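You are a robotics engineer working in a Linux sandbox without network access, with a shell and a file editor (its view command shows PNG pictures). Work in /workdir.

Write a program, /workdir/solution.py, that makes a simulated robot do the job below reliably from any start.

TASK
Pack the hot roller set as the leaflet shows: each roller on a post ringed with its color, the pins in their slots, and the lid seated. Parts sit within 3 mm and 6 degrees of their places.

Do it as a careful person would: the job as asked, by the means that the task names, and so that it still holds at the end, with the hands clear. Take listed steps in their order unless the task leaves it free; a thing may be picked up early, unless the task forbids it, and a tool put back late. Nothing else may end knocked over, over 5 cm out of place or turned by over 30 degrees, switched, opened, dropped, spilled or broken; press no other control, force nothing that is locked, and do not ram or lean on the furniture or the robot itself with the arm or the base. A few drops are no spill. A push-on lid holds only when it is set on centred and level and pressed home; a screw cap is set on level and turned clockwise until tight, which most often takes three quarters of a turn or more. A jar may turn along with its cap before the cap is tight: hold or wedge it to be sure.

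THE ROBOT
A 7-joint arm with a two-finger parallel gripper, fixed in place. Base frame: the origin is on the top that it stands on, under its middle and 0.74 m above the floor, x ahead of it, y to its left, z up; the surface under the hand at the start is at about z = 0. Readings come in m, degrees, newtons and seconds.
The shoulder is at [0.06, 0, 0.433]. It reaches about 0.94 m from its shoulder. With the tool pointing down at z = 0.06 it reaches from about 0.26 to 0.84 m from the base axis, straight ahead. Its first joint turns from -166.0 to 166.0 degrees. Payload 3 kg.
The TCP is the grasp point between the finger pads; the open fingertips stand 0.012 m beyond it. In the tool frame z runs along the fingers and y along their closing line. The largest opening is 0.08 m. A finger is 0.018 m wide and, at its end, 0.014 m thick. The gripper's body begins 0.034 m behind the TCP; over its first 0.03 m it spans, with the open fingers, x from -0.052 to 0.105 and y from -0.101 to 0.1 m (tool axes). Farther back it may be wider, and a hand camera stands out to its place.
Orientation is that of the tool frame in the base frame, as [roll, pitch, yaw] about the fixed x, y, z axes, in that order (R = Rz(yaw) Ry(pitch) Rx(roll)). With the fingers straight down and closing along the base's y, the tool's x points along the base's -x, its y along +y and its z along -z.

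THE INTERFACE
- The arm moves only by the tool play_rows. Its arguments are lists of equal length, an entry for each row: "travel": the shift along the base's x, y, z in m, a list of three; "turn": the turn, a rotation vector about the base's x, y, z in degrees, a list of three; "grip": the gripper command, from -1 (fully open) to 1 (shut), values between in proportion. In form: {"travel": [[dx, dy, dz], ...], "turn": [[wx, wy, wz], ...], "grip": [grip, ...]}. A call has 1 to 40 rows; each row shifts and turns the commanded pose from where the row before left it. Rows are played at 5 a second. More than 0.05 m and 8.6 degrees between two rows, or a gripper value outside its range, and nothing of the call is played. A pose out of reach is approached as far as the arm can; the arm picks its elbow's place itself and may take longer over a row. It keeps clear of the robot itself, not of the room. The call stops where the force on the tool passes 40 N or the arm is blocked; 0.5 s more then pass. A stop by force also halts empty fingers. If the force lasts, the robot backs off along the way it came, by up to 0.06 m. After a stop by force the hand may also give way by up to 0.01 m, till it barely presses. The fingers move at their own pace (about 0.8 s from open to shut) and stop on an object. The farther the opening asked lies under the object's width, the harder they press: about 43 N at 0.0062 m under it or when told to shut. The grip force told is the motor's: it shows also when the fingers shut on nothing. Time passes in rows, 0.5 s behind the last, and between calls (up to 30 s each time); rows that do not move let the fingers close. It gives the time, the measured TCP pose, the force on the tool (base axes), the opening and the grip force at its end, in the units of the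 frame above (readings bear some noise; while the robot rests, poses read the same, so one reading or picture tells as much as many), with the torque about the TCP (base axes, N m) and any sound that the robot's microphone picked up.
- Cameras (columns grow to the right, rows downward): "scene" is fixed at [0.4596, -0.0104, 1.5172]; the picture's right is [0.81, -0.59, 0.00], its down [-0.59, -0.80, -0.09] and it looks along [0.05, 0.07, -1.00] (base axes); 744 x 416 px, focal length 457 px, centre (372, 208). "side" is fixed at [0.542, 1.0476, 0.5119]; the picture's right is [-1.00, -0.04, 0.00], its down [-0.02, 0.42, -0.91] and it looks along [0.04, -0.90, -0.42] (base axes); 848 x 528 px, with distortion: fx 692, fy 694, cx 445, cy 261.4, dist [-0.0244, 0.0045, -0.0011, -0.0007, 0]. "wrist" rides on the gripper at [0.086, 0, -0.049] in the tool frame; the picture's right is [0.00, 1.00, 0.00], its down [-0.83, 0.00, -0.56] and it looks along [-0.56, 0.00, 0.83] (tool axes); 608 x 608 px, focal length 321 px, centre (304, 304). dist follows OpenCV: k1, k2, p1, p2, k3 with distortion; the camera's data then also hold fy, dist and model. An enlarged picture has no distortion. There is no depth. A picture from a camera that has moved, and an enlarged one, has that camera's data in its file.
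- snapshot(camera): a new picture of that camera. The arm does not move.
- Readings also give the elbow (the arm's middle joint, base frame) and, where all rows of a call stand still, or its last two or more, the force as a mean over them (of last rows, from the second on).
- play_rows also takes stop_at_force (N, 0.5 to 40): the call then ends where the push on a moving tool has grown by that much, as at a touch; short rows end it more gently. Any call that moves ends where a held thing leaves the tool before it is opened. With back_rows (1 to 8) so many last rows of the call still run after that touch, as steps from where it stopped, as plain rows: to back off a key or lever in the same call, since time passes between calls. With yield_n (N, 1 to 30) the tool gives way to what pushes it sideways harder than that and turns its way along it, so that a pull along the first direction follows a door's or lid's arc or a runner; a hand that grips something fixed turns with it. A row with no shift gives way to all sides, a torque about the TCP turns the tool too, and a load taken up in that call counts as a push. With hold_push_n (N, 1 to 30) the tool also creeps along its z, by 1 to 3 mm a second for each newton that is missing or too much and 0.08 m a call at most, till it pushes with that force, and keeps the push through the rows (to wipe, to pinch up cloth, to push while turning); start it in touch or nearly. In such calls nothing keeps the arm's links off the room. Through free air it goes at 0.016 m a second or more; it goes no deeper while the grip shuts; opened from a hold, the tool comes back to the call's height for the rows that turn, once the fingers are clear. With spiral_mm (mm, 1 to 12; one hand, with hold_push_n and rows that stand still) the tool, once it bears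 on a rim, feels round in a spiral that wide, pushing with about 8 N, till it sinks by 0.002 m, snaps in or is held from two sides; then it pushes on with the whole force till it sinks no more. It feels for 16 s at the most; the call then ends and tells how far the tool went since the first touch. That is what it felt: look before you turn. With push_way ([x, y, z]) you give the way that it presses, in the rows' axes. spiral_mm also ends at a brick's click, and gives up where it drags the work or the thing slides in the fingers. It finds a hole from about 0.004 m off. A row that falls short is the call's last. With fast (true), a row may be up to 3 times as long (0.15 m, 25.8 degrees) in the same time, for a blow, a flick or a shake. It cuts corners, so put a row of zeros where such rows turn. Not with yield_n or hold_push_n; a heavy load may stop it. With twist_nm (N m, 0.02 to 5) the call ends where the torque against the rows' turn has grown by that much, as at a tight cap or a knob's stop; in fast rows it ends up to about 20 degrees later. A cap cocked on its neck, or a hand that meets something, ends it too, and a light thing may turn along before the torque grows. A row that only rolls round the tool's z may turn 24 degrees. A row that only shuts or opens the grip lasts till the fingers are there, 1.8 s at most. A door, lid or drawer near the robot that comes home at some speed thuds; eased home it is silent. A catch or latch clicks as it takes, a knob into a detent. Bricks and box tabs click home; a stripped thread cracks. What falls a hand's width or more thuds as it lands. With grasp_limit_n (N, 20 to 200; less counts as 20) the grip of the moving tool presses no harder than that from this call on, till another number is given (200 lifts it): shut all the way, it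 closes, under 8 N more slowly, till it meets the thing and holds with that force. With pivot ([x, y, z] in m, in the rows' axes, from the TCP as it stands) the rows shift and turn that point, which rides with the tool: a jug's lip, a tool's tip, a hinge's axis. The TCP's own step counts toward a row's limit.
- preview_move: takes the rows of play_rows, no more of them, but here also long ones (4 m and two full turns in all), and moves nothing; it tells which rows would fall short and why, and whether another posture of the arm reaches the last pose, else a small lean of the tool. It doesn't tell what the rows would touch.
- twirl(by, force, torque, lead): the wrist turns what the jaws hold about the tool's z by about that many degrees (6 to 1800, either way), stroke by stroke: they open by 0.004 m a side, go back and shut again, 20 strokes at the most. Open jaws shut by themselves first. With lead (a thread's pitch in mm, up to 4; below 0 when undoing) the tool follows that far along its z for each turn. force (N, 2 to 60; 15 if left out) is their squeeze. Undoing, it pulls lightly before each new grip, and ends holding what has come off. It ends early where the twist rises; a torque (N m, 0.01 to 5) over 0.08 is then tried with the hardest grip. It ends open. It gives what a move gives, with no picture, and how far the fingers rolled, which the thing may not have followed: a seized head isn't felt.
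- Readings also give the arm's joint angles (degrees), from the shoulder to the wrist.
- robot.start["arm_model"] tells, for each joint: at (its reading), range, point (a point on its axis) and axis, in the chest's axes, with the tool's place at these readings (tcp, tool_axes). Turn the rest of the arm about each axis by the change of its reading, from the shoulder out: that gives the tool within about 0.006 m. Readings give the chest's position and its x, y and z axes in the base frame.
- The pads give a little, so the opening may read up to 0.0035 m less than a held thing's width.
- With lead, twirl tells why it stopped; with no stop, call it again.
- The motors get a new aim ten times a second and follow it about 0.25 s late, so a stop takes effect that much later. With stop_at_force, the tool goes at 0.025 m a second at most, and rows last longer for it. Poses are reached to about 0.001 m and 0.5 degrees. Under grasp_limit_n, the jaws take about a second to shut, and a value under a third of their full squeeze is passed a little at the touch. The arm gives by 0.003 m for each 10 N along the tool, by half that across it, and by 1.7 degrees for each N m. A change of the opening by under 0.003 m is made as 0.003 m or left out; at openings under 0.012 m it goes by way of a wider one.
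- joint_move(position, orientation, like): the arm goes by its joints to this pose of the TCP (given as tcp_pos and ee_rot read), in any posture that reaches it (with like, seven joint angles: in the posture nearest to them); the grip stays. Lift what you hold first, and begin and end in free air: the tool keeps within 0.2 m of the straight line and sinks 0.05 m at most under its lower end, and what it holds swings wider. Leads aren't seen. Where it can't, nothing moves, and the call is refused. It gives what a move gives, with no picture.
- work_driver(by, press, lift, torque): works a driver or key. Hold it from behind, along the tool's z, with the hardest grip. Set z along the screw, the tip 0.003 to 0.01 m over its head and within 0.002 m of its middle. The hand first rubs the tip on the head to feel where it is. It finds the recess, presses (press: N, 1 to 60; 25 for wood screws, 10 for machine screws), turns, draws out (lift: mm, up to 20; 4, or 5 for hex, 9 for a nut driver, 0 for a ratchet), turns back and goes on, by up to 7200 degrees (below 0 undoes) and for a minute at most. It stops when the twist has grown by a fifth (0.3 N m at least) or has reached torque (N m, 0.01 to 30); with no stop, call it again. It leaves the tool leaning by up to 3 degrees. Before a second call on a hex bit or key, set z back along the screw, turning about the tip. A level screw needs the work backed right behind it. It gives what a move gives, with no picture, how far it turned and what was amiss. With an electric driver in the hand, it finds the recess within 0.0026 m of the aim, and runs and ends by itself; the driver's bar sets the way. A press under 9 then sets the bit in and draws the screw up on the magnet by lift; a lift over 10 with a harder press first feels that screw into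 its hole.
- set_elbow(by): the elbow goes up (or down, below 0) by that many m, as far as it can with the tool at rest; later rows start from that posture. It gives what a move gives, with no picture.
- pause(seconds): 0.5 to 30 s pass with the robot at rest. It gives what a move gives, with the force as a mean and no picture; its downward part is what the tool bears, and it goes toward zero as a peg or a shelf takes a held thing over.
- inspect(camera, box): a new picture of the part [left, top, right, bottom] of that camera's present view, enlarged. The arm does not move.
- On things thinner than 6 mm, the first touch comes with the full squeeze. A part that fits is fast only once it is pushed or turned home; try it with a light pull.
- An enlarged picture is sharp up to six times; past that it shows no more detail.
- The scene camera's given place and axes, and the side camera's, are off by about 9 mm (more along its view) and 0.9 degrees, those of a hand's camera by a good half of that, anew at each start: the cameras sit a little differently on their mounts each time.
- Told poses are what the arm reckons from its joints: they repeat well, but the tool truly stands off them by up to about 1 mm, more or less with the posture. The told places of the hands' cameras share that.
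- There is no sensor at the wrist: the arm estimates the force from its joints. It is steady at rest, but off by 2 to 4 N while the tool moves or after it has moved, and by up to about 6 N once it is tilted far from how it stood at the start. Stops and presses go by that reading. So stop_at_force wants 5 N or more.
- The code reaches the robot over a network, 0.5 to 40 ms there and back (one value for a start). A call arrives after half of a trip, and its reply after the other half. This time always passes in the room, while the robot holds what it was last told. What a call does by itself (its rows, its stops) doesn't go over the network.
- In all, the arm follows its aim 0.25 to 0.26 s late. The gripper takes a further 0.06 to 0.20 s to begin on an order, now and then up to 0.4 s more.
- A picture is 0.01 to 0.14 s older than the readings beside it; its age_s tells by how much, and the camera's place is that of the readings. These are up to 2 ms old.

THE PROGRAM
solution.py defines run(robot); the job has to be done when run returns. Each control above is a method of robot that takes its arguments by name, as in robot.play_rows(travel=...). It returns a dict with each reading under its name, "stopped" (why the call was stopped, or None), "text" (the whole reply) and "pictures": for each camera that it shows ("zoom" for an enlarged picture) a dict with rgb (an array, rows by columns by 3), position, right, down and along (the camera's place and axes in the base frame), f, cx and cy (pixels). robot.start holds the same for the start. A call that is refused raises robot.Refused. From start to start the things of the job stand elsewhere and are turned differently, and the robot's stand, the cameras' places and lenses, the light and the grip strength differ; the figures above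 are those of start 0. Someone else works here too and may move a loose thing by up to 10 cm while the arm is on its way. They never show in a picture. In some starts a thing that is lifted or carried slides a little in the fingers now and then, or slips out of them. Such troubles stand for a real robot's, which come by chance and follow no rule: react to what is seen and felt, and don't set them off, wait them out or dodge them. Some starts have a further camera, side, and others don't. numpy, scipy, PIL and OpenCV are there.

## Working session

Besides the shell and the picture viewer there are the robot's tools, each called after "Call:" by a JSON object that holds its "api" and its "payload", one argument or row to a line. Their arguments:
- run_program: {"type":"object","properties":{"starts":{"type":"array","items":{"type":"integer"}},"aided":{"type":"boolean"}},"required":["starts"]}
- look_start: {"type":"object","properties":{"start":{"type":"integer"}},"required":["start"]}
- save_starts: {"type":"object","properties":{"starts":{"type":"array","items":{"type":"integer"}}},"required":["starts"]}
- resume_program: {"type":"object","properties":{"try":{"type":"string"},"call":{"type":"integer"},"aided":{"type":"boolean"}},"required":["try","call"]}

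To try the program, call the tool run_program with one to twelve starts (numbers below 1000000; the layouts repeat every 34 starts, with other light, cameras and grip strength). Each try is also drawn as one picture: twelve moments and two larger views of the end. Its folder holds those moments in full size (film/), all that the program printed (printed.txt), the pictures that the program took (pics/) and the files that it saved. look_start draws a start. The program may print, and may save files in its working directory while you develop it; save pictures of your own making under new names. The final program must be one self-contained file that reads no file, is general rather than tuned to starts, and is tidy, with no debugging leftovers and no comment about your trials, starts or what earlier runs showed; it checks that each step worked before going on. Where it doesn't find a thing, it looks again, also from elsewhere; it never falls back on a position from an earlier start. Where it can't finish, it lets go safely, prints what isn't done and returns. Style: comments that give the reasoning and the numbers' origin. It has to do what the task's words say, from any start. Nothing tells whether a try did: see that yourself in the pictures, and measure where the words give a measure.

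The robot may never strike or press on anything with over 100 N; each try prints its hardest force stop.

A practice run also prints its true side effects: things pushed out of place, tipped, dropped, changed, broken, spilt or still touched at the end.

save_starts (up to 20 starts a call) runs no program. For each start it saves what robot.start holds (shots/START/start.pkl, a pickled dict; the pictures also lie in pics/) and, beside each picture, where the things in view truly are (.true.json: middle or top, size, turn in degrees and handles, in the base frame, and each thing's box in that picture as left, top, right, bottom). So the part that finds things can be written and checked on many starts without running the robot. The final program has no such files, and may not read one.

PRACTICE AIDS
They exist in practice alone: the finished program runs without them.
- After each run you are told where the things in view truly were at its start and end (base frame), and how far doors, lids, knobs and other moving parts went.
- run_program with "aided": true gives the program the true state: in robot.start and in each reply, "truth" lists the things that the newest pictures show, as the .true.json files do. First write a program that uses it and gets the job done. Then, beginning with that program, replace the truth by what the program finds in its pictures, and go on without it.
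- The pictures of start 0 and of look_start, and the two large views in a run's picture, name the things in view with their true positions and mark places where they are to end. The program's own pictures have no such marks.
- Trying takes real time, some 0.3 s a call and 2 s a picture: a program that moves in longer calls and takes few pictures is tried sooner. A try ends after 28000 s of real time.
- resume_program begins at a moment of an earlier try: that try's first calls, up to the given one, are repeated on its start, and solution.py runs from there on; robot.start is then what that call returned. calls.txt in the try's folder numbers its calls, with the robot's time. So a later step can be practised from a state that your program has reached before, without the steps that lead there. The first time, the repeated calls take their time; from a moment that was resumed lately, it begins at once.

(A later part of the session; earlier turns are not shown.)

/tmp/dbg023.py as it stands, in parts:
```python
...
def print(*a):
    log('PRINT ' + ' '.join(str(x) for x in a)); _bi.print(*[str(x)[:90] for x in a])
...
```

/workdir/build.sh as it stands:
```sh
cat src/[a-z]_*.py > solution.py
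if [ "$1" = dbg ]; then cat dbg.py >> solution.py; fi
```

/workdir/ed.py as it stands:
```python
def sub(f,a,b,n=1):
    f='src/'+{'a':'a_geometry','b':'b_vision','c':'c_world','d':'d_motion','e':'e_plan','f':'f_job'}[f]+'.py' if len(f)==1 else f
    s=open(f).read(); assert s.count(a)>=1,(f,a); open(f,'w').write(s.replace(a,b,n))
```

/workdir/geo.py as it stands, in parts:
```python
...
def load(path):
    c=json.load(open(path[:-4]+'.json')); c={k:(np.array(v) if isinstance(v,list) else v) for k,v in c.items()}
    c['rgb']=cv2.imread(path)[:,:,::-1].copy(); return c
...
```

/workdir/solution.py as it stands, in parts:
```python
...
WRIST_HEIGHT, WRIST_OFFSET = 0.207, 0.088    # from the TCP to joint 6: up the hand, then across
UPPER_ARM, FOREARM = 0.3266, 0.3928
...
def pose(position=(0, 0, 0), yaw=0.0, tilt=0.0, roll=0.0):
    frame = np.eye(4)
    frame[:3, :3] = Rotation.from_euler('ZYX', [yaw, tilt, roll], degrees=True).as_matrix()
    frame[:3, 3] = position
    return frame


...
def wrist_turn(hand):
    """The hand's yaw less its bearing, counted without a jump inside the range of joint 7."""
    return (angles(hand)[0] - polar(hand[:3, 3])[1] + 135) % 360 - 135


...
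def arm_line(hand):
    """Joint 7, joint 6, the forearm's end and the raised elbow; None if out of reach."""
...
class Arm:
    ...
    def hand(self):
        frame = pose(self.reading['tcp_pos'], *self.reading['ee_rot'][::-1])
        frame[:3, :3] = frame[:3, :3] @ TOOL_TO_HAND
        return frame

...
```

```bash
cd /workdir && cat src/b_vision.py
```

```text
# ---------------------------------------------------------------------------------------------
# Pictures

class Camera:
    """What is learnt about the wrist camera during the run."""

    def __init__(self):
        self.white = np.ones(3, np.float32)
        self.mount = np.zeros(6)             # how it sits off its told pose, as nudge() takes it

    def balance(self, views):
        """Takes the white upper parts of the fingers as neutral; burnt-out pixels don't count."""
        samples = []
        for view in views:
            spots = lattice([-0.005], np.array([-1, 1]) * (view.gap / 2 + 0.018),
                            np.linspace(0.012, 0.022, 20))
            samples.append(view.sample(view.raw, apply(view.hand, spots)))
        samples = np.vstack(samples)
        white = np.median(samples[samples.max(1) <= max(250, samples.max(1).min())], axis=0)
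        self.white = (white / white.mean()).astype(np.float32)


class View:
    """One wrist picture, with the poses of the camera and of the hand."""

    def __init__(self, camera, picture, hand, gap, load=None):
        self.camera, self.hand, self.gap, self.load = camera, hand, gap, load
        self.raw = np.ascontiguousarray(np.asarray(picture['rgb'])[..., :3])
        self.focal = picture['f']
        self.centre = np.array([picture['cx'], picture['cy']]) - 0.5   # counted from pixel middles
        left, _, right = np.linalg.svd(np.array([picture[k] for k in ('right', 'down', 'along')]).T)
        self.told = pose(picture['position'])
        self.told[:3, :3] = left @ right
        self.develop()

    def develop(self):
        """Works out all that depends on the camera's calibration."""
        # The hand, and what it holds (load: points in the hand's frame), hide part of the picture.
        solids = [corners(box) for box in finger_boxes(self.gap) + [HAND_BODY[0]]]
        solids += [] if self.load is None else [self.load]
        hidden = sum(self.hull_mask(apply(self.hand, solid)) for solid in solids)
        self.clear = np.float32(cv2.dilate(hidden, np.ones((13, 13), np.uint8)) == 0)
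        self.rgb = self.raw.astype(np.float32) / self.camera.white
        # Ratios of the channels don't change with the light's strength; the 4 calms dark pixels.
        red, green, blue = np.log(cv2.GaussianBlur(self.rgb, (0, 0), 0.8) + 4).transpose(2, 0, 1)
        self.chroma = np.dstack([red - (green + blue) / 2, (green - blue) * 0.866])
        self.hue = np.degrees(np.arctan2(self.chroma[..., 1], self.chroma[..., 0])) % 360
        self.saturation = np.linalg.norm(self.chroma, axis=2)
        self.grey = self.rgb.mean(2)

    def paint(self, kind):
        low, high, least = PAINT[kind]
        return np.float32((self.hue >= low) & (self.hue < high) & (self.saturation > least))

    def frame(self, mount=None):
        return self.told @ nudge(self.camera.mount if mount is None else mount)

    def project(self, points, mount=None):
        seen = local(self.frame(mount), points)
        return seen[..., :2] / np.maximum(seen[..., 2:], 0.005) * self.focal + self.centre

    def on_plane(self, pixels, z):
        """Where the rays of these pixels meet the height z (far off if they don't)."""
        frame = self.frame()
        flat = (np.asarray(pixels, float) - self.centre) / self.focal
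        rays = flat @ frame[:3, :2].T + frame[:3, 2]
        return frame[:3, 3] + rays * (z - frame[2, 3]) / np.minimum(rays[..., 2:], -0.01)

    @staticmethod
    def read(image, pixels):
        """The image between its pixels; zero outside it."""
        pixels = np.clip(pixels, -9, 9999).astype(np.float32)
        if pixels.ndim == 2:
            return cv2.remap(image, pixels[None], None, cv2.INTER_LINEAR)[0]
        return cv2.remap(image, pixels, None, cv2.INTER_LINEAR)

    def sample(self, image, points):
        return self.read(image, self.project(points))

    def shows(self, points):
        return self.sample(self.clear, points) > 0.99

    def slant(self, point):
        """How far off the vertical the camera sees a point."""
        sight = self.frame()[:3, 3] - point
        return np.degrees(np.arctan2(np.hypot(*sight[:2]), sight[2]))

    def hull_mask(self, points):
        mask = np.zeros(self.raw.shape[:2], np.uint8)
        pixels = np.clip(self.project(points), -9999, 9999).round().astype(np.int32)
        return cv2.fillConvexPoly(mask, cv2.convexHull(pixels), 1)


class Grid:
    """A raster on a horizontal rectangle, to lay pictures flat at a chosen height."""

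    def __init__(self, low, high, step):
        self.low, self.step = np.array(low[:2], float), step
        self.x, self.y = np.meshgrid(np.arange(low[0], high[0], step),
                                     np.arange(low[1], high[1], step), indexing='ij')

    def points(self, z):
        return np.dstack([self.x, self.y, np.full_like(self.x, z)])

    def mosaic(self, views, images, z):
        """The mean of the images over the views that show each cell; zero where none does."""
        total = weight = 0
        for view, image in zip(views, images):
            pixels = view.project(self.points(z))
            total = total + view.read(image * view.clear, pixels)
            weight = weight + view.read(view.clear, pixels)
        return total / np.maximum(weight, 0.5)


TABLE_AREA = ((-0.35, -1.0), (1.05, 1.0))    # all that the arm can reach, and a little more


def best_match(views, grid, template, allowed=lambda yaw: True):
    """Tries a template at every cell and yaw; gives the best pose and its score.

    The template is a list of (images, points, weight): the images, one for each view, should be
    high at the points, which share one height.
    """
    margin = int(max(np.hypot(p[:, 0], p[:, 1]).max() for _, p, _ in template) / grid.step) + 2
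    layers = [np.pad(grid.mosaic(views, images, points[0, 2]) * weight / len(points), margin)
              for images, points, weight in template]
    rows, columns = grid.x.shape
    best = (None, -np.inf)
    for yaw in range(0, 360, 3):
        score = np.zeros((rows, columns), np.float32)
        for layer, (_, points, _) in zip(layers, template):
            offsets = np.round(apply(pose(yaw=yaw), points)[:, :2] / grid.step).astype(int)
            for i, j in offsets + margin:
                score += layer[i:i + rows, j:j + columns]
        score = np.where(allowed(yaw), score, -np.inf)
        cell = np.unravel_index(score.argmax(), score.shape)
        if score[cell] > best[1]:
            best = (pose((grid.x[cell], grid.y[cell], 0), yaw), score[cell])
    return best


# ---------------------------------------------------------------------------------------------
# Fitting a shape to its edges. An edge is (points, outward directions, directions along it, name
# in CONTRAST), in the thing's own frame.

def rectangle_edges(centre, half, contrast, step):
    edges = []
    for axis, side in itertools.product((0, 1), (-1, 1)):
        count = int(2 * half[1 - axis] / step) + 1
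        outward = side * np.eye(3)[axis]
        along = (np.arange(count) + 0.5) / count * 1.7 - 0.85         # corners are rounded
        points = centre + outward * half[axis] + np.outer(along * half[1 - axis], np.eye(3)[1 - axis])
        edges.append((points, np.tile(outward, (count, 1)), np.eye(3)[1 - axis], contrast))
    return edges


def circle_edge(centre, radius, contrast, count):
    outward = circle(1, 0, count)
    return centre + radius * outward, outward, np.cross((0, 0, 1), outward), contrast


def outline_edge(view, frame, kind):
    """The outline of a part's painted body, as this view has it."""
    points = body(kind)
    pixels = view.project(apply(frame, points))
    order = cv2.convexHull(pixels.astype(np.float32), returnPoints=False)[:, 0]
    order = np.append(order, order[0])
    run = np.append(0, np.cumsum(np.linalg.norm(np.diff(pixels[order], axis=0), axis=1) + 1e-9))
    stations = np.linspace(0, run[-1], 48, endpoint=False)
    outline = np.stack([np.interp(stations, run, points[order, k]) for k in range(3)], 1)
    along = np.diff(points[order], axis=0)[np.searchsorted(run, stations, 'right') - 1]
    return outline, outline - points.mean(0), along, kind


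def part_shape(kind):
    def shape(view, frame):
        edges = [outline_edge(view, frame, kind)]
        if kind == 'lid':                    # the clear lid shows a tinted line round its top
            edges += rectangle_edges((0, 0, LID[2][1]), (LID[0][1], LID[1][1]), 'lid', 0.008)
        return edges
    return shape


def heater_shape(filled):
    """The heater's edges, without those that posts or packed parts cover."""
    def shape(view, frame):
        eye = local(frame, view.frame()[:3, 3])
        block = np.array(PIN_BLOCK)
        edges = rectangle_edges(np.append(block[:2].mean(1), block[2, 1]),
                                np.ptp(block[:2], axis=1) / 2, 'bright', 0.008)
        for points, outward, along, contrast in rectangle_edges(
                (0, 0, DECK[2][1]), (DECK[0][1], DECK[1][1]), 'dark', 0.006):
            # A side that faces us is dark down to its foot; the top is rounded by 2 mm.
            facing = (eye - points[0]) @ outward[0] > 0
            points[:, 2] = (DECK[2][0] if facing else DECK[2][1]) - 0.002
            edges.append((points, outward, along, contrast))
        columns = [(0.1135, y, 0.024, PIN_BLOCK[2][1]) for y in np.linspace(-0.045, 0.045, 5)]
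        for seat, (kind, (x, y, z)) in enumerate(SEATS[:-1]):
            if seat in filled:
                columns.append((x, y, ROLLER_RADIUS.get(kind, 0.012) + 0.002, z + ROLLER_HEIGHT))
                if kind in ROLLER_RADIUS:
                    edges.append(circle_edge((x, y, z + ROLLER_HEIGHT), DOT_RADIUS, 'bright', 10))
            elif kind in ROLLER_RADIUS:
                columns.append((x, y, POST_TIP_RADIUS[kind] + 0.005, POST_TOP))
                edges.append(circle_edge((x, y, z), ROLLER_RADIUS[kind], kind, 24))
                edges.append(circle_edge((x, y, POST_TOP), POST_TIP_RADIUS[kind], 'bright', 8))
        shown = []
        for points, outward, along, contrast in edges:
            keep = ~behind_columns(points, eye, np.array(columns))
            along = np.broadcast_to(along, points.shape)
            shown.append((points[keep], outward[keep], along[keep], contrast))
        return shown
    return shape


def behind_columns(points, eye, columns):
    """Which points an upright cylinder (x, y, radius, top) hides from the eye."""
    sight = (eye - points)[:, None]
    offset = columns[:, :2] - points[:, None, :2]
    rise = columns[:, 3] - points[:, 2:]
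    share = (sight[..., :2] * offset).sum(2) / ((sight[..., :2] ** 2).sum(2) + 1e-9)
    share = np.clip(share, 0, np.maximum(rise / sight[..., 2], 0))
    miss = np.linalg.norm(sight[..., :2] * share[..., None] - offset, axis=2)
    return ((miss < columns[:, 2]) & (rise > 0.002)).any(1)


def find_edges(view, frame, edges, reach):
    """Looks across each edge point, up to reach pixels, for the steepest fall of its contrast.

    Gives the points that were found, their pixels and normals, and how many were in view.
    """
    points, outward, along = (np.vstack([np.broadcast_to(e[k], e[0].shape) for e in edges])
                              for k in range(3))
    weights = np.vstack([np.tile(CONTRAST[e[3]], (len(e[0]), 1)) for e in edges])
    pixels = view.project(apply(frame, points))
    tangent = view.project(apply(frame, points + 1e-3 * along)) - pixels
    tangent /= np.linalg.norm(tangent, axis=1, keepdims=True) + 1e-12
    normal = tangent[:, ::-1] * (1, -1)
    away = view.project(apply(frame, points + 1e-3 * outward)) - pixels
    normal *= np.sign((away * normal).sum(1, keepdims=True))
    steps = np.arange(-reach - 1, reach + 1.1, 0.5)
    lines = pixels[:, None] + steps[:, None] * normal[:, None]
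    colours = sum(view.read(view.rgb, lines + k * tangent[:, None]) for k in (-1, 0, 1)) / 3
    fall = -2 * gaussian_filter1d((colours * weights[:, None]).sum(2), 1.6, order=1, mode='nearest')
    peak = np.clip(fall.argmax(1), 1, len(steps) - 2)
    before, at, after = (fall[np.arange(len(peak)), peak + k] for k in (-1, 0, 1))
    offset = steps[peak] + 0.25 * (after - before) / np.maximum(2 * at - before - after, 1e-6)
    in_view = view.read(view.clear, lines).min(1) > 0.99
    # Grain makes slopes of up to about one grey level a pixel.
    found = in_view & (at > 1.2) & (fall.argmax(1) == peak)
    return points[found], (pixels + offset[:, None] * normal)[found], normal[found], in_view.sum()


def fit(views, shape, frame, freedom, reaches=(10, 6, 3, 2), calibrate=False):
    """Moves a shape from a first guess onto its edges; gives its pose and the share that agrees.

    freedom holds how far off the guess may be (m, degrees) along and about the base's axes. With
    calibrate, the camera's mount is fitted too; the data sheet has it off by 5 mm and 0.5 degrees.
    """
    camera = views[0].camera
    spread = np.array(list(freedom) + [0.005 * calibrate] * 3 + [0.5 * calibrate] * 3, float)
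    spread[[3, 4, 5, 9, 10, 11]] *= np.pi / 180
    free = np.flatnonzero(spread)
    first_mount = camera.mount
    pivot = pose(frame[:3, 3])
    carried = np.linalg.inv(pivot) @ frame

    def unpack(values):
        change = np.zeros(12)
        change[free] = values * spread[free]
        return pivot @ nudge(change[:6]) @ carried, first_mount + change[6:]

    def misses(values):
        moved, mount = unpack(values)
        return np.concatenate([((view.project(apply(moved, points), mount) - pixels) * normal).sum(1)
                               for view, (points, pixels, normal, _) in zip(views, found)])

    values = np.zeros(len(free))
    for reach in reaches:
        moved, camera.mount = unpack(values)
        found = [find_edges(view, moved, shape(view, moved), reach) for view in views]
        # Cauchy's loss lets go of points that caught some other edge.
        values = least_squares(lambda v: np.append(misses(v), 0.3 * v), values, loss='cauchy',
                               f_scale=max(0.4, reach / 5), max_nfev=15).x
    moved, camera.mount = unpack(values)
    return moved, (np.abs(misses(values)) < 1.2).sum() / max(sum(f[3] for f in found), 20)


ON_TABLE = (0.01, 0.01, 0, 0, 0, 5)          # freedom of a thing that stands on the table
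ANYHOW = (0.005, 0.005, 0.005, 5, 5, 5)


# ---------------------------------------------------------------------------------------------
# Finding the things

def table_likeness(views, heater):
    """For each view, 1 where a pixel has the table's colour, which prevails round the heater."""
    round_about = apply(heater, np.vstack([circle(radius, 0, 60) for radius in (0.19, 0.22)]))
    round_about = np.vstack([round_about, apply(heater, lattice(np.linspace(-0.15, 0.15, 30),
                                                                [-0.11, 0.11], [0]))])
    colour = np.median(np.vstack([view.sample(view.chroma, round_about[view.shows(round_about)])
                                  for view in views if view.shows(round_about).any()]), axis=0)
    return [np.float32(np.linalg.norm(view.chroma - colour, axis=2) < 0.07) for view in views]


def find_heater(views, filled):
    """A dark deck in a white rim, with the right paint at each post; None if nothing is like it."""
    def paler(view):
        return np.clip(np.log((view.grey + 4) / (cv2.blur(view.grey, (61, 61)) + 4)), -0.5, 0.5)

    pale = [paler(view) for view in views]
    template = [(pale, lattice(np.linspace(-0.13, 0.08, 8), [-0.06, 0, 0.06], [DECK[2][1]]), -1),
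                (pale, lattice(np.linspace(-0.14, 0.14, 8), [-0.076, 0.076], [DECK[2][0]]), 1),
                (pale, lattice([0.1135], np.linspace(-0.036, 0.036, 4), [PIN_BLOCK[2][1]]), 0.5)]
    for kind, radius in ROLLER_RADIUS.items():
        paint = [view.paint(kind) for view in views]
        seats = [(index, at) for index, (k, at) in enumerate(SEATS) if k == kind]
        template += [(paint, circle(0.75 * radius, ROLLER_HEIGHT * (index in filled), 4) + at,
                      0.6 / len(seats)) for index, at in seats]
    guess, score = best_match(views, Grid(*TABLE_AREA, 0.006), template)
    if score < 1.0:                          # a full match scores about 2
        return None
    return fit(views, heater_shape(filled), guess, ON_TABLE)[0]


def find_leaflet(views, heater):
    """A sheet full of print that rises from the table and faces the robot."""
    table = table_likeness(views, heater)
    paper, ink = [], []
    for view, is_table in zip(views, table):
        paper.append((1 - is_table) * np.float32(view.saturation < 0.3))
        dent = np.log((cv2.medianBlur(view.grey.astype(np.uint8), 9) + 4.0)
                      / (cv2.GaussianBlur(view.grey, (0, 0), 0.7) + 4))
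        ink.append(np.minimum(4 * cv2.blur(np.float32(dent > 0.1), (15, 15)), 1) * paper[-1])
    half = LEAFLET_WIDTH / 2
    across = np.linspace(-half + 0.012, half - 0.012, 12)
    template = [(paper, leaflet_points(across, [0.01]), 1),
                (table, lattice([-0.012], across, [0]), 1)]
    for z in (0.02, 0.05):
        template += [(paper, leaflet_points(across[[0, -1]], [z]), 0.25),
                     (table, leaflet_points([-half - 0.012, half + 0.012], [z]), 0.25)]
    for z in (0.05, 0.12, 0.19):
        template.append((ink, leaflet_points(across, [z]), 0.7))
    grid = Grid(*TABLE_AREA, 0.008)
    radius, bearing = polar((grid.x, grid.y))
    in_range = (radius > INNER) & (radius < 1.0)
    guess, score = best_match(views, grid, template,
                              lambda yaw: in_range & (np.cos(np.radians(yaw - bearing)) > 0.3))
    edges = [(lattice([0], np.linspace(-0.2, 0.2, 30), [0]), (-1, 0, 0), (0, 1, 0), 'paper')]
    edges += [(leaflet_points([side * half], np.linspace(0.01, 0.12, 10)), (0, side, 0),
               (LEAFLET_LEAN, 0, 1), 'paper') for side in (-1, 1)]
    frame, _ = fit(views, lambda view, frame: edges, guess, ON_TABLE)
    return frame if score > 2.8 else None    # a full match scores about 4


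def find_dots(view, kind, z):
    """The middles of upright rollers' tops at the height z: a pale dot in a disc of their paint."""
    paint = view.paint(kind)
    spots = view.on_plane(np.argwhere(paint[::3, ::3])[:, ::-1] * 3, z)
    spots = spots[polar(spots.T)[0] < 1.0]
    if not len(spots):
        return []
    grid = Grid(spots.min(0) - 0.02, spots.max(0) + 0.02, 0.0012)
    pixels = view.project(grid.points(z))
    distance = np.hypot(*np.mgrid[-15:16, -15:16]) * grid.step

    def mean(image, inner, outer):
        kernel = np.float32((distance >= inner) & (distance < outer))
        return cv2.filter2D(view.read(image, pixels), -1, kernel / kernel.sum())

    rim = (DOT_RADIUS + 0.003, ROLLER_RADIUS[kind] - 0.003)
    # Light and shade leave the saturation alone; the dot takes it down, even when it is blurred.
    fade = 1 - mean(view.saturation, 0, DOT_RADIUS) / np.maximum(mean(view.saturation, *rim), 0.1)
    fade[(mean(paint, *rim) < 0.85) | (mean(view.grey, 0, DOT_RADIUS) < mean(view.grey, *rim))] = 0
    dots = []
    while fade.max() > 0.35:                 # a dot fades it by half or more, a rim by a seventh
        peak = np.unravel_index(fade.argmax(), fade.shape)
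        away = np.hypot(grid.x - grid.x[peak], grid.y - grid.y[peak])
        weight = np.maximum(fade - 0.5 * fade[peak], 0)[away < 0.007]
        dots.append(np.average(grid.points(z)[away < 0.007], axis=0, weights=weight))
        fade[away < 2 * ROLLER_RADIUS[kind] - 0.004] = 0
    return dots


def blobs(paint):
    """Patches of a paint, each as (mask, middle pixel); a glint doesn't break a patch."""
    paint = cv2.morphologyEx(np.uint8(paint), cv2.MORPH_CLOSE, np.ones((5, 5), np.uint8))
    patches = []
    for contour in cv2.findContours(paint, cv2.RETR_EXTERNAL, cv2.CHAIN_APPROX_SIMPLE)[0]:
        if cv2.contourArea(contour) >= 12:
            mask = cv2.fillConvexPoly(np.zeros_like(paint), cv2.convexHull(contour), 1) > 0
            patches.append((mask, np.argwhere(mask).mean(0)[::-1]))
    return patches


def match_blob(view, mask, point, kind):
    """The pose of a standing pin or lid whose painted body, round point, makes this patch."""
    def overlap(frame):
        hull = view.hull_mask(apply(frame, body(kind))) > 0
        return np.count_nonzero(hull & mask) / max(np.count_nonzero(hull | mask), 1)

    guess = max((pose((point[0], point[1], 0), yaw) @ standing(kind) for yaw in range(0, 180, 12)),
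                key=overlap)
    if overlap(guess) < 0.5:
        return None
    frame, share = fit([view], part_shape(kind), guess, ON_TABLE, reaches=(12, 8, 5, 3, 2)
                       if kind == 'lid' else (5, 3, 2))
    # A pin may lean, and a glint may take the colour out of one of its faces.
    least_overlap, least_share = (0.55, 0.35) if kind == 'pin' else (0.6, 0.5)
    return frame if overlap(frame) > least_overlap and share > least_share else None


def painted_share(view, kind, frame):
    """How much of a part's outline its paint fills, as far as the hand leaves it in view."""
    inside = view.hull_mask(apply(frame, body(kind))) * view.clear
    return (view.paint(kind) * inside).sum() / max(inside.sum(), 1)


def locate(views, evidence, kind, near):
    """The pose, in any attitude, at which a part fills its paint in all views; or None.

    evidence holds an image for each view: 1 on the paint, -1 off it, 0 where it may be hidden.
    """
    evidence = [cv2.GaussianBlur(image, (0, 0), 1.5) for image in evidence]

    def support(points):
        return sum(view.sample(image, points) for view, image in zip(views, evidence)) / len(views)

    # The rays of the paint meet at the part's middle, which may lie on top of the packed rollers.
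    around = np.arange(-0.08, 0.08, 0.004)
    cells = lattice(near[0] + around, near[1] + around, around + 0.082).reshape(-1, len(around), 3)
    solidity = gaussian_filter(support(cells).reshape([len(around)] * 3), 1 if kind == 'pin' else 2)
    centre = body(kind).mean(0)
    inside = np.vstack([(body(kind) - centre) * share for share in (0.9, 0.5)])
    # From there a swarm of poses closes in on the best one. A lid can only be tipped a little.
    chance, count = np.random.default_rng(0), 600
    places = np.tile(cells.reshape(-1, 3)[solidity.argmax()], (count, 1))
    turns = Rotation.from_rotvec(chance.normal(0, (0.1, 0.2, 2) if kind == 'lid' else 2, (count, 3)))
    for spread in np.geomspace(1, 0.05, 16):
        scores = support(inside @ turns.as_matrix().transpose(0, 2, 1) + places[:, None]).mean(1)
        best = np.tile(np.argsort(-scores)[:count // 15], 15)
        step = chance.normal(0, spread, (count, 6)) * (np.arange(count) >= count // 15)[:, None]
        turns = turns[best] * Rotation.from_rotvec(step[:, 3:] * (0.05 if kind == 'lid' else 0.25))
        places = places[best] + 0.006 * step[:, :3]
    frame = nudge(np.append(places[0], turns[0].as_rotvec())) @ pose(-centre)
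    if kind != 'lid':
        frame = max((frame, frame @ pose(2 * centre, roll=180)),
                    key=lambda way: sum(right_way_up(view, kind, way) for view in views))
    frame, share = fit(views, part_shape(kind), frame, ANYHOW, reaches=(8, 5, 3, 2))
    return frame if scores.max() > 0.3 and share > 0.35 else None


def right_way_up(view, kind, frame):
    """Tells a part's ends apart: high if a roller's dot or a pin's legs show where frame has them."""
    if kind == 'pin':
        legs = lattice(PIN_LEGS, [0], np.linspace(0.012, 0.04, 8))
        on, left, right = (view.sample(view.grey, apply(frame, legs + (x, 0, 0)))
                           for x in (0, -0.004, 0.004))
        stripe = np.maximum(np.minimum(on - left, on - right), np.minimum(left - on, right - on))
        return (np.maximum(stripe, 0) * view.shows(apply(frame, legs))).mean()
    dot, rim = (apply(frame, circle(radius, ROLLER_HEIGHT, 12))
                for radius in (DOT_RADIUS / 2, ROLLER_RADIUS[kind] - 0.003))
    sight = view.frame()[:3, 3] - dot[0]
    facing = max(sight @ frame[:3, 2] / np.linalg.norm(sight) - 0.2, 0) * view.shows(dot).all()
    pale, paint = (view.sample(view.grey, points).mean() + 4 for points in (dot, rim))
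    return facing * np.log(pale / paint)     # the open end's bore is darker than the paint
```

```bash
cd /workdir && grep -n "" runs/023_start119/log.txt | awk -F: '$1>0' | grep -n "plan lid" | head; tail -n 75 runs/023_start119/log.txt | cut -c1-700 | head -30
```

```text
110:110:[348 p57 t465] plan lid m6.6 z0.100 [ 90. -30.] w0.068 s0.0080 pick r0.86 [-16. -30.] place r0.39 [ 23. -30.] drop 0.000 seat 14
136:136:[415 p66 t543] plan lid m5.5 z0.100 [90. 30.] w0.068 s0.0080 pick r0.86 [163.  30.] place r0.39 [23. 30.] drop 0.000 seat 14
[262 p44 t357] approach True ERR(-1.1 1.6 -0.0 yaw-0.8 tilt 3)
[267 p44 t364] grip gap 0.0055
   true in hand [-0.8 -0.2  0.1] tilt 0 gap 0.0055
[272 p45 t371] heater True share 0.96 moved 0.1 ERR(-0.6 0.6 -0.0 yaw0.1 tilt 0)
[277 p46 t377] heater True share 0.91 moved 0.0 ERR(-0.6 0.6 -0.0 yaw0.1 tilt 0)
[277 p46 t377] seated 10 True share 0.85 off [1.  0.5 0. ] [-0.1  0.   0. ]
[279 p46 t377] plan pin m15.0 z0.062 [0. 0.] w0.006 s0.0080 pick r0.59 [-3.  0.] place r0.36 [97.  0.] drop 0.014 seat 11
[283 p47 t384] approach True ERR(-0.1 -0.2 -0.0 yaw-0.3 tilt 3)
[288 p47 t392] grip gap 0.0055
   true in hand [-0.5  0.2 -0.8] tilt 1 gap 0.0055
[293 p48 t400] heater True share 0.92 moved 0.2 ERR(-0.6 0.7 -0.0 yaw0.2 tilt 0)
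[298 p49 t406] heater True share 0.96 moved 0.3 ERR(-0.6 0.4 -0.0 yaw0.2 tilt 0)
[298 p49 t406] seated 11 True share 0.88 off [ 0.7 -0.6  0. ] [-1.4  0.   0. ]
[300 p49 t406] plan pin m13.5 z0.062 [0. 0.] w0.006 s0.0080 pick r0.61 [188.   0.] place r0.33 [97.  0.] drop 0.014 seat 12
[304 p50 t411] approach True ERR(-2.1 1.0 -0.0 yaw-0.6 tilt 3)
[309 p50 t418] grip gap 0.0055
   true in hand [-0.8 -0.2  0.4] tilt 0 gap 0.0055
[314 p51 t425] heater True share 0.93 moved 0.1 ERR(-0.7 0.5 -0.0 yaw0.1 tilt 0)
[319 p52 t432] heater True share 0.94 moved 0.4 ERR(-0.6 0.9 -0.0 yaw0.1 tilt 0)
[319 p52 t432] seated 12 True share 0.85 off [-1.1  3.   0. ] [2.1 0.  0. ]
[321 p52 t432] plan pin m15.0 z0.062 [0. 0.] w0.006 s0.0080 pick r0.59 [0. 0.] place r0.31 [97.  0.] drop 0.014 seat 13
[325 p53 t438] approach True ERR(-0.5 -0.2 -0.0 yaw-0.1 tilt 3)
[330 p53 t445] grip gap 0.0055
   true in hand [ 0.7 -0.2 -0.4] tilt 0 gap 0.0055
[335 p54 t453] heater True share 0.98 moved 0.1 ERR(-0.6 0.7 -0.0 yaw0.0 tilt 0)
[340 p55 t459] heater True share 0.99 moved 0.6 ERR(-1.1 0.9 -0.0 yaw0.0 tilt 0)
[340 p55 t459] seated 13 True share 0.88 off [0.4 1.8 0. ] [0.8 0.  0. ]
[343 p56 t462] heater True share 0.99 moved 0.1 ERR(-1.1 1.0 -0.0 yaw0.0 tilt 0)
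[343 p56 t462] seated 9 False share 0.66 off [-10.2   3.9   0. ] [-17.5   0.    0. ]
[343 p56 t462] seated 10 False share 0.00 off [0. 0. 0.] [-0.  0.  0.]
```

```bash
cd /workdir && sed -n 100,150p runs/023_start119/log.txt | cut -c1-400; sed -n 355,372p runs/023_start119/calls.txt | cut -c1-400; ls runs/023_start119 runs/023_start119/film
```

```text
[343 p56 t462] heater True share 0.99 moved 0.1 ERR(-1.1 1.0 -0.0 yaw0.0 tilt 0)
[343 p56 t462] seated 9 False share 0.66 off [-10.2   3.9   0. ] [-17.5   0.    0. ]
[343 p56 t462] seated 10 False share 0.00 off [0. 0. 0.] [-0.  0.  0.]
[343 p56 t462] seated 11 False share 0.00 off [0. 0. 0.] [-0.  0.  0.]
[343 p56 t462] seated 12 True share 0.70 off [0.9 2.5 0. ] [-0.2  0.   0. ]
[343 p56 t462] seated 13 True share 0.85 off [1.8 1.5 0. ] [0.7 0.  0. ]
[346 p57 t465] heater True share 0.97 moved 0.3 ERR(-0.8 1.0 -0.0 yaw0.0 tilt 0)
[346 p57 t465] seated 9 True share 0.69 off [-0.2  1.7  0. ] [-5.2  0.   0. ]
[346 p57 t465] seated 10 True share 0.88 off [0.9 0.7 0. ] [2.3 0.  0. ]
[346 p57 t465] seated 11 True share 0.81 off [-0.1  0.8  0. ] [2.3 0.  0. ]
[348 p57 t465] plan lid m6.6 z0.100 [ 90. -30.] w0.068 s0.0080 pick r0.86 [-16. -30.] place r0.39 [ 23. -30.] drop 0.000 seat 14
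[352 p58 t471] approach True ERR(-1.5 1.0 -0.5 yaw-0.3 tilt 0)
[356 p58 t477] grip gap 0.0699
   true in hand [ 1.3 -0.1  0.7] tilt 0 gap 0.0699
[362 p59 t486] heater True share 0.94 moved 0.2 ERR(-0.6 1.2 -0.0 yaw0.2 tilt 0)
[364 p59 t490] move short 24.2 guarded 10 F [0.2, 0.9, -3.1] time_s: 489.5 | tcp_pos: [0.3857, 0.2082, 0.1606] | ee_rot: [179.8, 29.9, -123.8] | wrist_force: [0.2, 0.9, -3.1] | torque: [0.01, 0.0, -0.32] | finger_gap: 0.0699 | grip_force: 20.7 | joint angles: [-21.5, 30.0, 43.6, 167.3, 0.8, -33.0, -43.1] | elbow: [0.276, -0.024, 0.6771] | out of reach, approached as far as the arm can: row 3 (row 
   true in hand [ 1.7 -0.2  0.3] tilt 1 gap 0.0699
[369 p60 t492] heater True share 0.92 moved 0.1 ERR(-0.8 1.2 -0.0 yaw0.2 tilt 0)
[371 p60 t496] move short 28.4 guarded 10 F [-0.1, 1.3, -2.8] time_s: 496.4 | tcp_pos: [0.3859, 0.21, 0.1648] | ee_rot: [-179.9, 30.2, -123.8] | wrist_force: [-0.1, 1.3, -2.8] | torque: [0.01, -0.15, -0.33] | finger_gap: 0.0699 | grip_force: 20.7 | joint angles: [-17.8, 27.7, 39.5, 167.5, -4.0, -33.1, -37.6] | elbow: [0.269, -0.0121, 0.683] | out of reach, approached as far as the arm can: row 3 (
   true in hand [ 1.5 -0.7  0.3] tilt 0 gap 0.0699
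[375 p61 t498] heater True share 0.95 moved 0.3 ERR(-0.6 0.9 -0.0 yaw0.2 tilt 0)
[377 p61 t502] move short 25.8 guarded 10 F [0.8, 2.4, -3.7] time_s: 502.4 | tcp_pos: [0.3847, 0.2055, 0.1622] | ee_rot: [-179.7, 29.8, -123.7] | wrist_force: [0.8, 2.4, -3.7] | torque: [-0.18, 0.16, -0.29] | finger_gap: 0.0699 | grip_force: 21.7 | joint angles: [-22.0, 29.6, 44.0, 167.8, 1.1, -33.2, -43.4] | elbow: [0.274, -0.024, 0.6792] | out of reach, approached as far as the arm can: row 3 (r
   true in hand [ 1.7 -0.2  0.5] tilt 0 gap 0.0699
[382 p62 t505] heater True share 0.93 moved 0.2 ERR(-0.5 1.1 -0.0 yaw0.2 tilt 0)
[384 p62 t509] move short 28.6 guarded 10 F [-0.6, 1.6, -4.3] time_s: 509.2 | tcp_pos: [0.3838, 0.2095, 0.165] | ee_rot: [179.7, 30.1, -123.9] | wrist_force: [-0.6, 1.6, -4.3] | torque: [-0.16, -0.12, -0.38] | finger_gap: 0.0699 | grip_force: 21.1 | joint angles: [-18.8, 27.7, 40.5, 167.8, -3.6, -32.8, -38.1] | elbow: [0.2689, -0.0148, 0.6829] | out of reach, approached as far as the arm can: row 
   true in hand [ 1.8 -0.8  0.1] tilt 1 gap 0.0699
[388 p63 t511] heater True share 0.92 moved 0.3 ERR(-0.4 0.9 -0.0 yaw0.2 tilt 0)
[390 p63 t515] move short 21.8 guarded 10 F [-0.5, 1.3, -3.1] time_s: 515.2 | tcp_pos: [0.3877, 0.2076, 0.1582] | ee_rot: [179.7, 29.9, -123.9] | wrist_force: [-0.5, 1.3, -3.1] | torque: [-0.08, -0.07, -0.31] | finger_gap: 0.0699 | grip_force: 21.2 | joint angles: [-20.8, 30.4, 42.4, 166.9, -0.1, -33.1, -42.7] | elbow: [0.278, -0.0231, 0.6752] | out of reach, approached as far as the arm can: row 
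   true in hand [ 1.3 -0.5  0.2] tilt 0 gap 0.0699
[395 p64 t518] heater True share 0.92 moved 0.4 ERR(-0.7 1.1 -0.0 yaw0.2 tilt 0)
[397 p64 t522] move short 23.9 guarded 10 F [-0.2, 1.0, -3.3] time_s: 522.0 | tcp_pos: [0.3877, 0.2117, 0.1603] | ee_rot: [180.0, 29.6, -123.6] | wrist_force: [-0.2, 1.0, -3.3] | torque: [-0.05, -0.11, -0.24] | finger_gap: 0.0699 | grip_force: 21.1 | joint angles: [-19.2, 29.3, 41.9, 166.7, 0.0, -32.5, -41.5] | elbow: [0.2749, -0.0159, 0.6781] | out of reach, approached as far as the arm can: row 
   true in hand [ 1.7 -0.3  0.4] tilt 0 gap 0.0699
[401 p65 t524] heater True share 0.98 moved 0.1 ERR(-0.8 1.2 -0.0 yaw0.2 tilt 0)
[403 p65 t528] move short 27.0 guarded 10 F [0.0, 1.1, -3.0] time_s: 528.0 | tcp_pos: [0.383, 0.2052, 0.1634] | ee_rot: [179.8, 29.7, -124.3] | wrist_force: [0.0, 1.1, -3.0] | torque: [-0.13, 0.03, -0.18] | finger_gap: 0.0699 | grip_force: 21.1 | joint angles: [-20.6, 28.3, 42.2, 168.1, -1.4, -32.8, -40.3] | elbow: [0.2699, -0.0201, 0.682] | out of reach, approached as far as the arm can: row 3 (r
[404 p65 t529] PRINT Setback: the lid does not go into its place.
[410 p65 t541] seek lid missing 1 near [0.851 0.344 0.092]
[415 p66 t543] plan lid m5.5 z0.100 [90. 30.] w0.068 s0.0080 pick r0.86 [163.  30.] place r0.39 [23. 30.] drop 0.000 seat 14
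[420 p67 t554] approach True ERR(-1.3 0.8 -0.5 yaw0.3 tilt 0)
[424 p67 t560] grip gap 0.0699
   true in hand [-0.2 -0.8 -1. ] tilt 0 gap 0.0699
[429 p68 t569] heater True share 1.00 moved 0.2 ERR(-0.6 1.1 -0.0 yaw0.1 tilt 0)
[431 p68 t574] move short 3.4 guarded 10 F [0.3, 1.2, -1.3] STOP
[435 p69 t577] heater True share 0.64 moved 0.5 ERR(-1.0 0.8 -0.0 yaw0.3 tilt 0)
[435 p69 t577] seated 14 False share 1.00 off [ 1.   0.7 -0.1] [-0.4  0.  -0.1]
[438 p70 t580] heater True share 0.67 moved 0.4 ERR(-0.7 1.1 -0.0 yaw0.2 tilt 0)
[438 p70 t580] seated 14 True share 1.00 off [1.  1.2 0.1] [-0.2  0.1 -0. ]
[439 p70 t581] PRINT Done: all rollers and pins are packed and the lid is seated.
cpu 57 sim 581
355 475.7 s play_rows
356 477.3 s play_rows
357 479.3 s play_rows
358 480.2 s play_rows
359 480.3 s preview_move
360 484.8 s play_rows
361 485.6 s set_elbow
362 485.7 s snapshot
363 486.7 s play_rows
364 489.5 s play_rows
365 490.5 s play_rows
366 490.5 s preview_move
367 491.7 s play_rows
368 492.5 s set_elbow
369 492.5 s snapshot
370 493.5 s play_rows
371 496.4 s play_rows
372 497.3 s play_rows
runs/023_start119:
calls.txt
ctx.pkl
film
film.png
log.txt
pics
printed.txt
solution.py

runs/023_start119/film:
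00_0s.png
01_22s.png
02_60s.png
03_84s.png
04_110s.png
05_139s.png
06_188s.png
07_238s.png
08_299s.png
09_372s.png
10_490s.png
11_581s.png
```

```bash
cd /workdir && grep -m2 "move short 2" runs/023_start119/log.txt | cut -c300-900; grep -h "out of reach" runs/02[23]_*/log.txt | wc -l; grep -c "out of reach" runs/02[23]_*/log.txt | grep -v ":0"; python3 - <<'E'
import pickle
s=pickle.load(open('shots/0/start.pkl','rb'))
for j in s['arm_model']['joints'] if isinstance(s['arm_model'],dict) and 'joints' in s['arm_model'] else [s['arm_model']]: print(j)
E
```

```text
-43.1] | elbow: [0.276, -0.024, 0.6771] | out of reach, approached as far as the arm can: row 3 (row 3: joint 6 at its end (1 is at the shoulder); short by 0.025 m and 0.0 degrees) | joints allow a turn about the tool's z of: [170.0, -180.0] | chest position: [-0.0, 0.0, 0.433] | chest axes: [[1.0, -0.0001, -0.0001], [0.0001, 1.0, 0.0], [0.0001, 0.0, 1.0]]
.1, -37.6] | elbow: [0.269, -0.0121, 0.683] | out of reach, approached as far as the arm can: row 3 (row 3: joint 6 at its end (1 is at the shoulder); short by 0.029 m and 0.0 degrees) | joints allow a turn about the tool's z of: [170.0, -180.0] | chest position: [-0.0, 0.0001, 0.433] | chest axes: [[1.0, 0.0, 0.0], [0.0, 1.0, 0.0], [0.0, 0.0, 1.0]]
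7
runs/023_start119/log.txt:7
{'at': [4.11, -6.1, 4.32, 137.79, 0.61, 48.26, 8.01], 'range': [[-164.0, 164.0], [-99.0, 99.0], [-164.0, 164.0], [6.0, 174.0], [-164.0, 164.0], [-33.0, 179.0], [-209.0, 119.0]], 'point': [[0.06, 0.0, 0.0], [0.06, 0.0, 0.0], [0.0265, -0.0024, 0.3142], [0.1076, 0.0097, 0.323], [0.4458, 0.058, 0.1291], [0.4458, 0.058, 0.1291], [0.533, 0.0703, 0.0222]], 'axis': [[0.0, 0.0, 1.0], [-0.0717, 0.9974, 0.0], [-0.106, -0.0076, 0.9943], [-0.1462, 0.9892, -0.008], [0.7394, 0.1039, -0.6652], [-0.1392, 0.9903, -0.0001], [0.0007, 0.0, -1.0]], 'slides': [False, False, False, False, False, False, False], 'tcp': [0.5331, 0.0703, -0.0778], 'tool_axes': [[-1.0, 0.0002, -0.0007], [0.0002, 1.0, 0.0], [0.0007, 0.0, -1.0]]}
```

```bash
cd /workdir && grep -n -B8 -A10 "did not get hold" runs/023_start113/log.txt | cut -c1-330
```

```text
35-[148 p27 t204] approach True ERR(1.3 0.8 0.0 tilt 0)
36-[152 p27 t211] grip gap 0.0319
37-   true in hand [-1.   0.2  0.9] tilt 0 gap 0.0316
38-[157 p28 t218] heater True share 0.90 moved 0.3 ERR(1.2 1.2 0.0 yaw-0.1 tilt 0)
39-[159 p28 t222] move short 0.8 guarded 10 F [-2.2, 1.3, 0.0] STOP
40-[163 p29 t226] heater True share 0.81 moved 0.2 ERR(1.0 1.2 0.0 yaw-0.2 tilt 0)
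41-[165 p29 t226] plan large m15.2 z0.050 [0. 0.] w0.033 s0.0080 pick r0.57 [21.  0.] place r0.33 [100.   0.] drop 0.000 seat 6
42-[170 p30 t234] approach True ERR(1.1 0.6 0.0 tilt 0)
43:[176 p30 t246] PRINT Setback: the fingers did not get hold of the large roller.
44-[176 p30 t246] seek large missing 0 near [ 0.293 -0.523  0.031]
45-[181 p31 t248] plan large m13.9 z0.050 [0. 0.] w0.033 s0.0080 pick r0.52 [141.   0.] place r0.33 [-65.   0.] drop 0.000 seat 6
46-[185 p32 t256] approach True ERR(0.6 1.2 0.0 tilt 0)
47-[189 p32 t263] grip gap 0.0316
48-   true in hand [-0.9  0.3  0.1] tilt 0 gap 0.0316
49-[194 p33 t273] heater True share 0.89 moved 0.4 ERR(1.4 1.1 0.0 yaw-0.2 tilt 0)
50-[196 p33 t278] move short 1.2 guarded 10 F [-0.4, 2.9, 2.3] STOP
51-[200 p34 t281] heater True share 0.92 moved 0.3 ERR(0.4 1.4 0.0 yaw-0.2 tilt 0)
52-[202 p34 t281] plan small m15.6 z0.050 [0. 0.] w0.026 s0.0080 pick r0.60 [20.  0.] place r0.33 [63.  0.] drop 0.000 seat 7
53-[206 p35 t291] approach True ERR(0.7 0.2 0.0 tilt 0)
--
91-[327 p52 t472] seated 12 True share 0.85 off [ 0.3 -3.4  0. ] [1.1 0.  0. ]
92-[329 p52 t472] plan pin m12.4 z0.062 [ 0. 10.] w0.006 s0.0080 pick r0.26 [-51.  10.] place r0.34 [108.  10.] drop 0.014 seat 9
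93-[333 p53 t479] approach True ERR(3.2 1.7 0.0 yaw3.7 tilt 7)
94-[336 p53 t484] move short 13.3 guarded 10 F [1.6, 1.0, 1.4] STOP
95-[339 p53 t488] move short 13.4 guarded 10 F [1.2, 3.0, 1.7] STOP
96-[342 p53 t491] move short 13.1 guarded 10 F [-1.5, 1.9, -1.5] STOP
97-[346 p53 t495] move short 13.4 guarded 10 F [-0.1, 0.1, 2.2] STOP
98-[348 p53 t499] move short 2.5 guarded 10 F [-1.3, 2.2, -1.0] 
99:[348 p53 t499] PRINT Setback: the fingers did not get hold of the pin.
100-[348 p53 t499] seek pin missing 0 near [ 0.267 -0.16   0.058]
101-[353 p54 t501] plan pin m11.3 z0.062 [0. 0.] w0.006 s0.0080 pick r0.26 [-54.   0.] place r0.36 [107.   0.] drop 0.014 seat 10
102-[357 p55 t506] approach True ERR(-0.2 0.8 0.0 yaw-1.1 tilt 4)
103-[362 p55 t514] grip gap 0.0054
104-   true in hand [-0.1 -0.6  0. ] tilt 1 gap 0.0054
105-[367 p56 t522] heater True share 0.85 moved 0.7 ERR(1.2 1.4 0.0 yaw-0.2 tilt 0)
106-[372 p57 t529] heater True share 0.86 moved 0.4 ERR(0.8 1.4 0.0 yaw-0.2 tilt 0)
107-[372 p57 t529] seated 10 True share 0.96 off [-0.5 -2.3  0. ] [0.7 0.  0. ]
108-[374 p57 t529] plan pin m14.3 z0.062 [0. 0.] w0.006 s0.0080 pick r0.28 [-57.   0.] place r0.34 [108.   0.] drop 0.014 seat 9
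109-[378 p58 t535] approach True ERR(-1.6 1.3 0.0 yaw-4.2 tilt 7)
```

```bash
cd /workdir && cat mkres.py ed.py plantest.py pt.sh; sed -n 25,60p runs/022_start130/log.txt | cut -c1-220
```

```text
# usage: mkres.py run pic  -> dbg build whose Job starts from the world known at that picture
import sys,pickle,os,numpy as np
os.system('sh build.sh dbg')
c=pickle.load(open(f'runs/{sys.argv[1]}/ctx.pkl','rb'))[int(sys.argv[2])-1]
L=lambda a:'None' if a is None else 'np.array(%r)'%np.asarray(a).tolist()
open('solution.py','a').write(f'''
def _restore(self):
    w=self.world; w.heater={L(c['heater'])}; w.leaflet={L(c['leaflet'])}; w.rack={L(c['rack'])}; w.filled={c['filled']!r}
    w.loose=[{','.join('Part(%r,%s,1.0,None,%r)'%(k,L(f),bool(a)) for k,f,a in c['loose'])}]
    self.camera.mount={L(c['mount'])}; self.camera.white=np.float32({L(c['white'])}); self.surveyed=True; self.kind={c['kind']!r}
    {sys.argv[3] if sys.argv[3:] else 'pass'}
Job.survey=_restore
''')
print('call',c['call'])
def sub(f,a,b,n=1):
    f='src/'+{'a':'a_geometry','b':'b_vision','c':'c_world','d':'d_motion','e':'e_plan','f':'f_job'}[f]+'.py' if len(f)==1 else f
    s=open(f).read(); assert s.count(a)>=1,(f,a); open(f,'w').write(s.replace(a,b,n))
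import sys,time,pickle,os,numpy as np
from geo import truth
import solution as S
LEAF=pickle.load(open('leaf.pkl','rb')) if os.path.exists('leaf.pkl') else {}
class Fake:
    start=dict(tcp_pos=[.4,0,.35],ee_rot=[180,0,180],finger_gap=.08,time_s=0)
class FA(S.Arm):
    hand=None; gap=.08
    def can_follow(s,p): return True
class AllTable:
    clear=1
    def sample(s,im,pts): return np.ones(len(pts))
def world(s):
    w=S.World(); w.leaflet=LEAF.get(s); seen=[]
    for t in truth(s):
        k=t['name'].replace('roller','').strip(); c=t['centre']
        F=S.pose((c[0],c[1],.004*(k=='pin')),0 if k in S.ROLLER_RADIUS else t['yaw'])
        if k=='heater': w.heater=F
        else: w.loose.append(S.Part(k,F))
    pins=w.parts('pin')
    if pins: w.rack=S.pose(np.r_[np.mean([p.frame[:2,3] for p in pins],0),0],S.angles(pins[0].frame)[0])
    return w
def job(s):
    j=S.Job(Fake); j.arm=FA(Fake); j.arm.hand=S.pose((.4,0,.35)); j.world=w=world(s); j.planner=S.Planner(w,j.arm); j.planner.table=[(AllTable(),1)]
    return j
def do(j,kind,out):
    w=j.world; j.kind=kind; p=j.planner.choose(kind)
    if p is None:
        out.append('FAIL:%s(%s)'%(kind,' '.join('%.2f'%S.polar(x.frame[:3,3])[0] for x in w.parts(kind)))); return None
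    part=p.part; a=S.angles(p.grasp.grip); tag=''
    j.arm.gap=p.grasp.view_gap
    if j.route(S.backed_off(p.pick,S.HOVER)) is None: tag+='!R1'
    if p.draws_rack:
        sh=p.place[:3,3]-p.pick[:3,3]
        if S.turned(p.pick,p.place)<4:
            w.rack=S.pose(sh)@w.rack; j.planner.may_draw=False
            for x in w.parts('pin'): x.frame=S.pose(sh)@x.frame
            out.append('RACK%st%d%s'%(np.round(sh[:2]*1000).astype(int).tolist(),round(a[1]),tag))
        else: part.frame=S.pose(sh*(1,1,0))@part.frame; out.append('LEAN')
        return p
    j.arm.hand=S.raised(p.pick,S.HOVER); w.loose.remove(part); j.carried=p; j.arm.gap=p.grasp.width
    g=j.bulk.lifted(p.place,S.CRUISE if p.seat is not None else S.HOVER)
    if j.route(g) is None: tag+='!R2'
    j.arm.hand=S.raised(p.place,S.HOVER+.01); j.carried=None
    if p.seat is None: w.adopt(kind,p.place@np.linalg.inv(p.grasp.grip)); tag+='~'+'L'*int(w.loose[-1].askew)
    else: w.filled.add(p.seat)
    if part.askew: tag+='*'
    if p.grasp.width>.06 or p.grasp.width==.023: tag+='W'
    if p.grasp.slack<.005: tag+='n'
    if abs(a[1])>1: tag+='t%d'%round(a[1])
    if p.drop and kind!='pin': tag+='d%d'%(p.drop*1000)
    if kind=='pin' and abs(p.pick[2,1])>.05: tag+='/'
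    if kind=='pin' and abs(p.place[2,1])>.05: tag+='\\'
    if p.merit<0: tag+='m%d'%p.merit
    if tag: out.append(kind[:2]+':'+tag)
    return p
def test(s):
    j=job(s); w=j.world; out=[]
    for kind in S.KINDS:
        n=0
        while w.open_seats(kind) and w.parts(kind) and n<10:
            n+=1
            if do(j,kind,out) is None: w.filled|=set(w.open_seats(kind)); [w.loose.remove(x) for x in w.parts(kind)]
    return out
if __name__=='__main__':
    for s in (map(int,sys.argv[1:]) if sys.argv[1:] else range(34)):
        t=time.time(); print(s,' '.join(test(s)),'%.0fs'%(time.time()-t),flush=True)
sh build.sh; export OMP_NUM_THREADS=1; L=${@:-$(seq 0 33)}; echo $L | tr ' ' '\n' | xargs -P2 -n1 python3 plantest.py | sort -n | sed -E 's/ (ju|la|sm|pi):t-?[12]0( |$)/\2/g;s/ (ju|la|sm|pi):t-?[12]0( |$)/\2/g; s/ pi:t10//g'
[113 p22 t157] grip gap 0.0386
   true in hand [-1.9  0.5  0.1] tilt 0 gap 0.0386
[118 p23 t162] heater True share 0.89 moved 0.5 ERR(1.2 1.3 0.0 yaw0.0 tilt 0)
[120 p23 t167] move short 1.3 guarded 10 F [-1.5, 0.6, 2.7] STOP
[124 p24 t171] heater True share 0.90 moved 0.2 ERR(1.1 1.2 0.0 yaw-0.1 tilt 0)
[126 p24 t171] plan large m-2.5 z0.058 [ 0. 50.] w0.033 s0.0080 pick r0.15 [-49.  50.] place r0.46 [20. 50.] drop 0.000 seat 4
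[130 p25 t183] approach True ERR(0.3 0.9 0.0 tilt 0)
[135 p25 t189] grip gap 0.0316
   [137] play_rows stopped=stopped in row 2: the held thing left the tool; the commanded pose is  []
[137 p25 t192] move short 0.4 guarded False F [-0.8, 2.3, 0.7] STOP
[139 p25 t197] PRINT Setback: the large roller slipped out of the fingers.
[139 p25 t197] seek large missing 1 near [0.183 0.083 0.118]
[154 p30 t218] locate large near [0.225 0.024 0.04 ] share 0.88 -> [0.229 0.017 0.016] axis [ 0.55 -0.84 -0.01] ERR(0.8 0.7 0.4 tilt 90)
[154 p30 t218] adopt [0.229 0.017 0.017]* [ 0.55 -0.84  0.  ] filled 4
[155 p30 t221] PRINT Not done; still to be packed: 3 x large roller, 2 x small roller, 5 x pin, 1 x lid.
Traceback (most recent call last):
  File "solution.py", line 2020, in run
    try: _run(_Spy(robot))
         ~~~~^^^^^^^^^^^^^
  File "solution.py", line 1934, in run
    job.pack()
    ~~~~~~~~^^
  File "solution.py", line 1913, in pack
    self.step()
    ~~~~~~~~~^^
  File "solution.py", line 1899, in step
    plan = self.planner.choose(kind)
  File "solution.py", line 1956, in g
    r = f(*a, **k); after(r, *a, **k); return r
  File "solution.py", line 1464, in choose
    return next(filter(None, (self.choose_among(batch) for batch in batches if batch)), None)
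  File "solution.py", line 1464, in <genexpr>
    return next(filter(None, (self.choose_among(batch) for batch in batches if batch)), None)
                              ~~~~~~~~~~~~~~~~~^^^^^^^
  File "solution.py", line 1442, in choose_among
    places = {seat: self.places(parts[0], leanings(world.seat(seat), SEAT_PLAY) if kind == 'pin'
```

```bash
cd /workdir && python3 - <<'E'
from ed import sub
sub('d','''class Bulk:''','''def wrist_bend(hand):
    """Joint 6, which ends at -33. Joint 5's axis is 12 degrees off the line of the forearm."""
    top, wrist, _, elbow = arm_line(hand)
    back = (elbow - wrist) / FOREARM
    return np.degrees(np.arctan2(back @ (wrist - top) / WRIST_OFFSET, back @ hand[:3, 2])) - 12


class Bulk:''')
sub('e','''                     + abs(wrist_turn(hand) - 20) / 100)''','''                     + abs(wrist_turn(hand) - 20) / 100 + 4 * (wrist_bend(hand) < -28))''')
E
sh build.sh; python3 - <<'E'
import solution as S, numpy as np
h=S.pose((0.533,0.0702,0.3551),0); print(S.wrist_bend(h))
h=S.pose((0.3857, 0.2082, 0.1366),-123.8,29.9,179.8); h[:3,:3]=h[:3,:3]@S.TOOL_TO_HAND; print(S.wrist_bend(h))
E
python3 mkres.py 022_start130 25 "w.loose=[p for p in w.loose if not (p.kind=='large' and polar(p.frame[:3,3])[0]<.2)]; self.arm.move(self.bulk.lifted(self.arm.hand, .15)); views=list(self.sweep()); self.planner.table=list(zip(views, table_likeness(views, w.heater))); self.doubt=np.array([.183,.083,.118])"
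```

```text
48.42520719961347
-33.972228527530675
call 130
```

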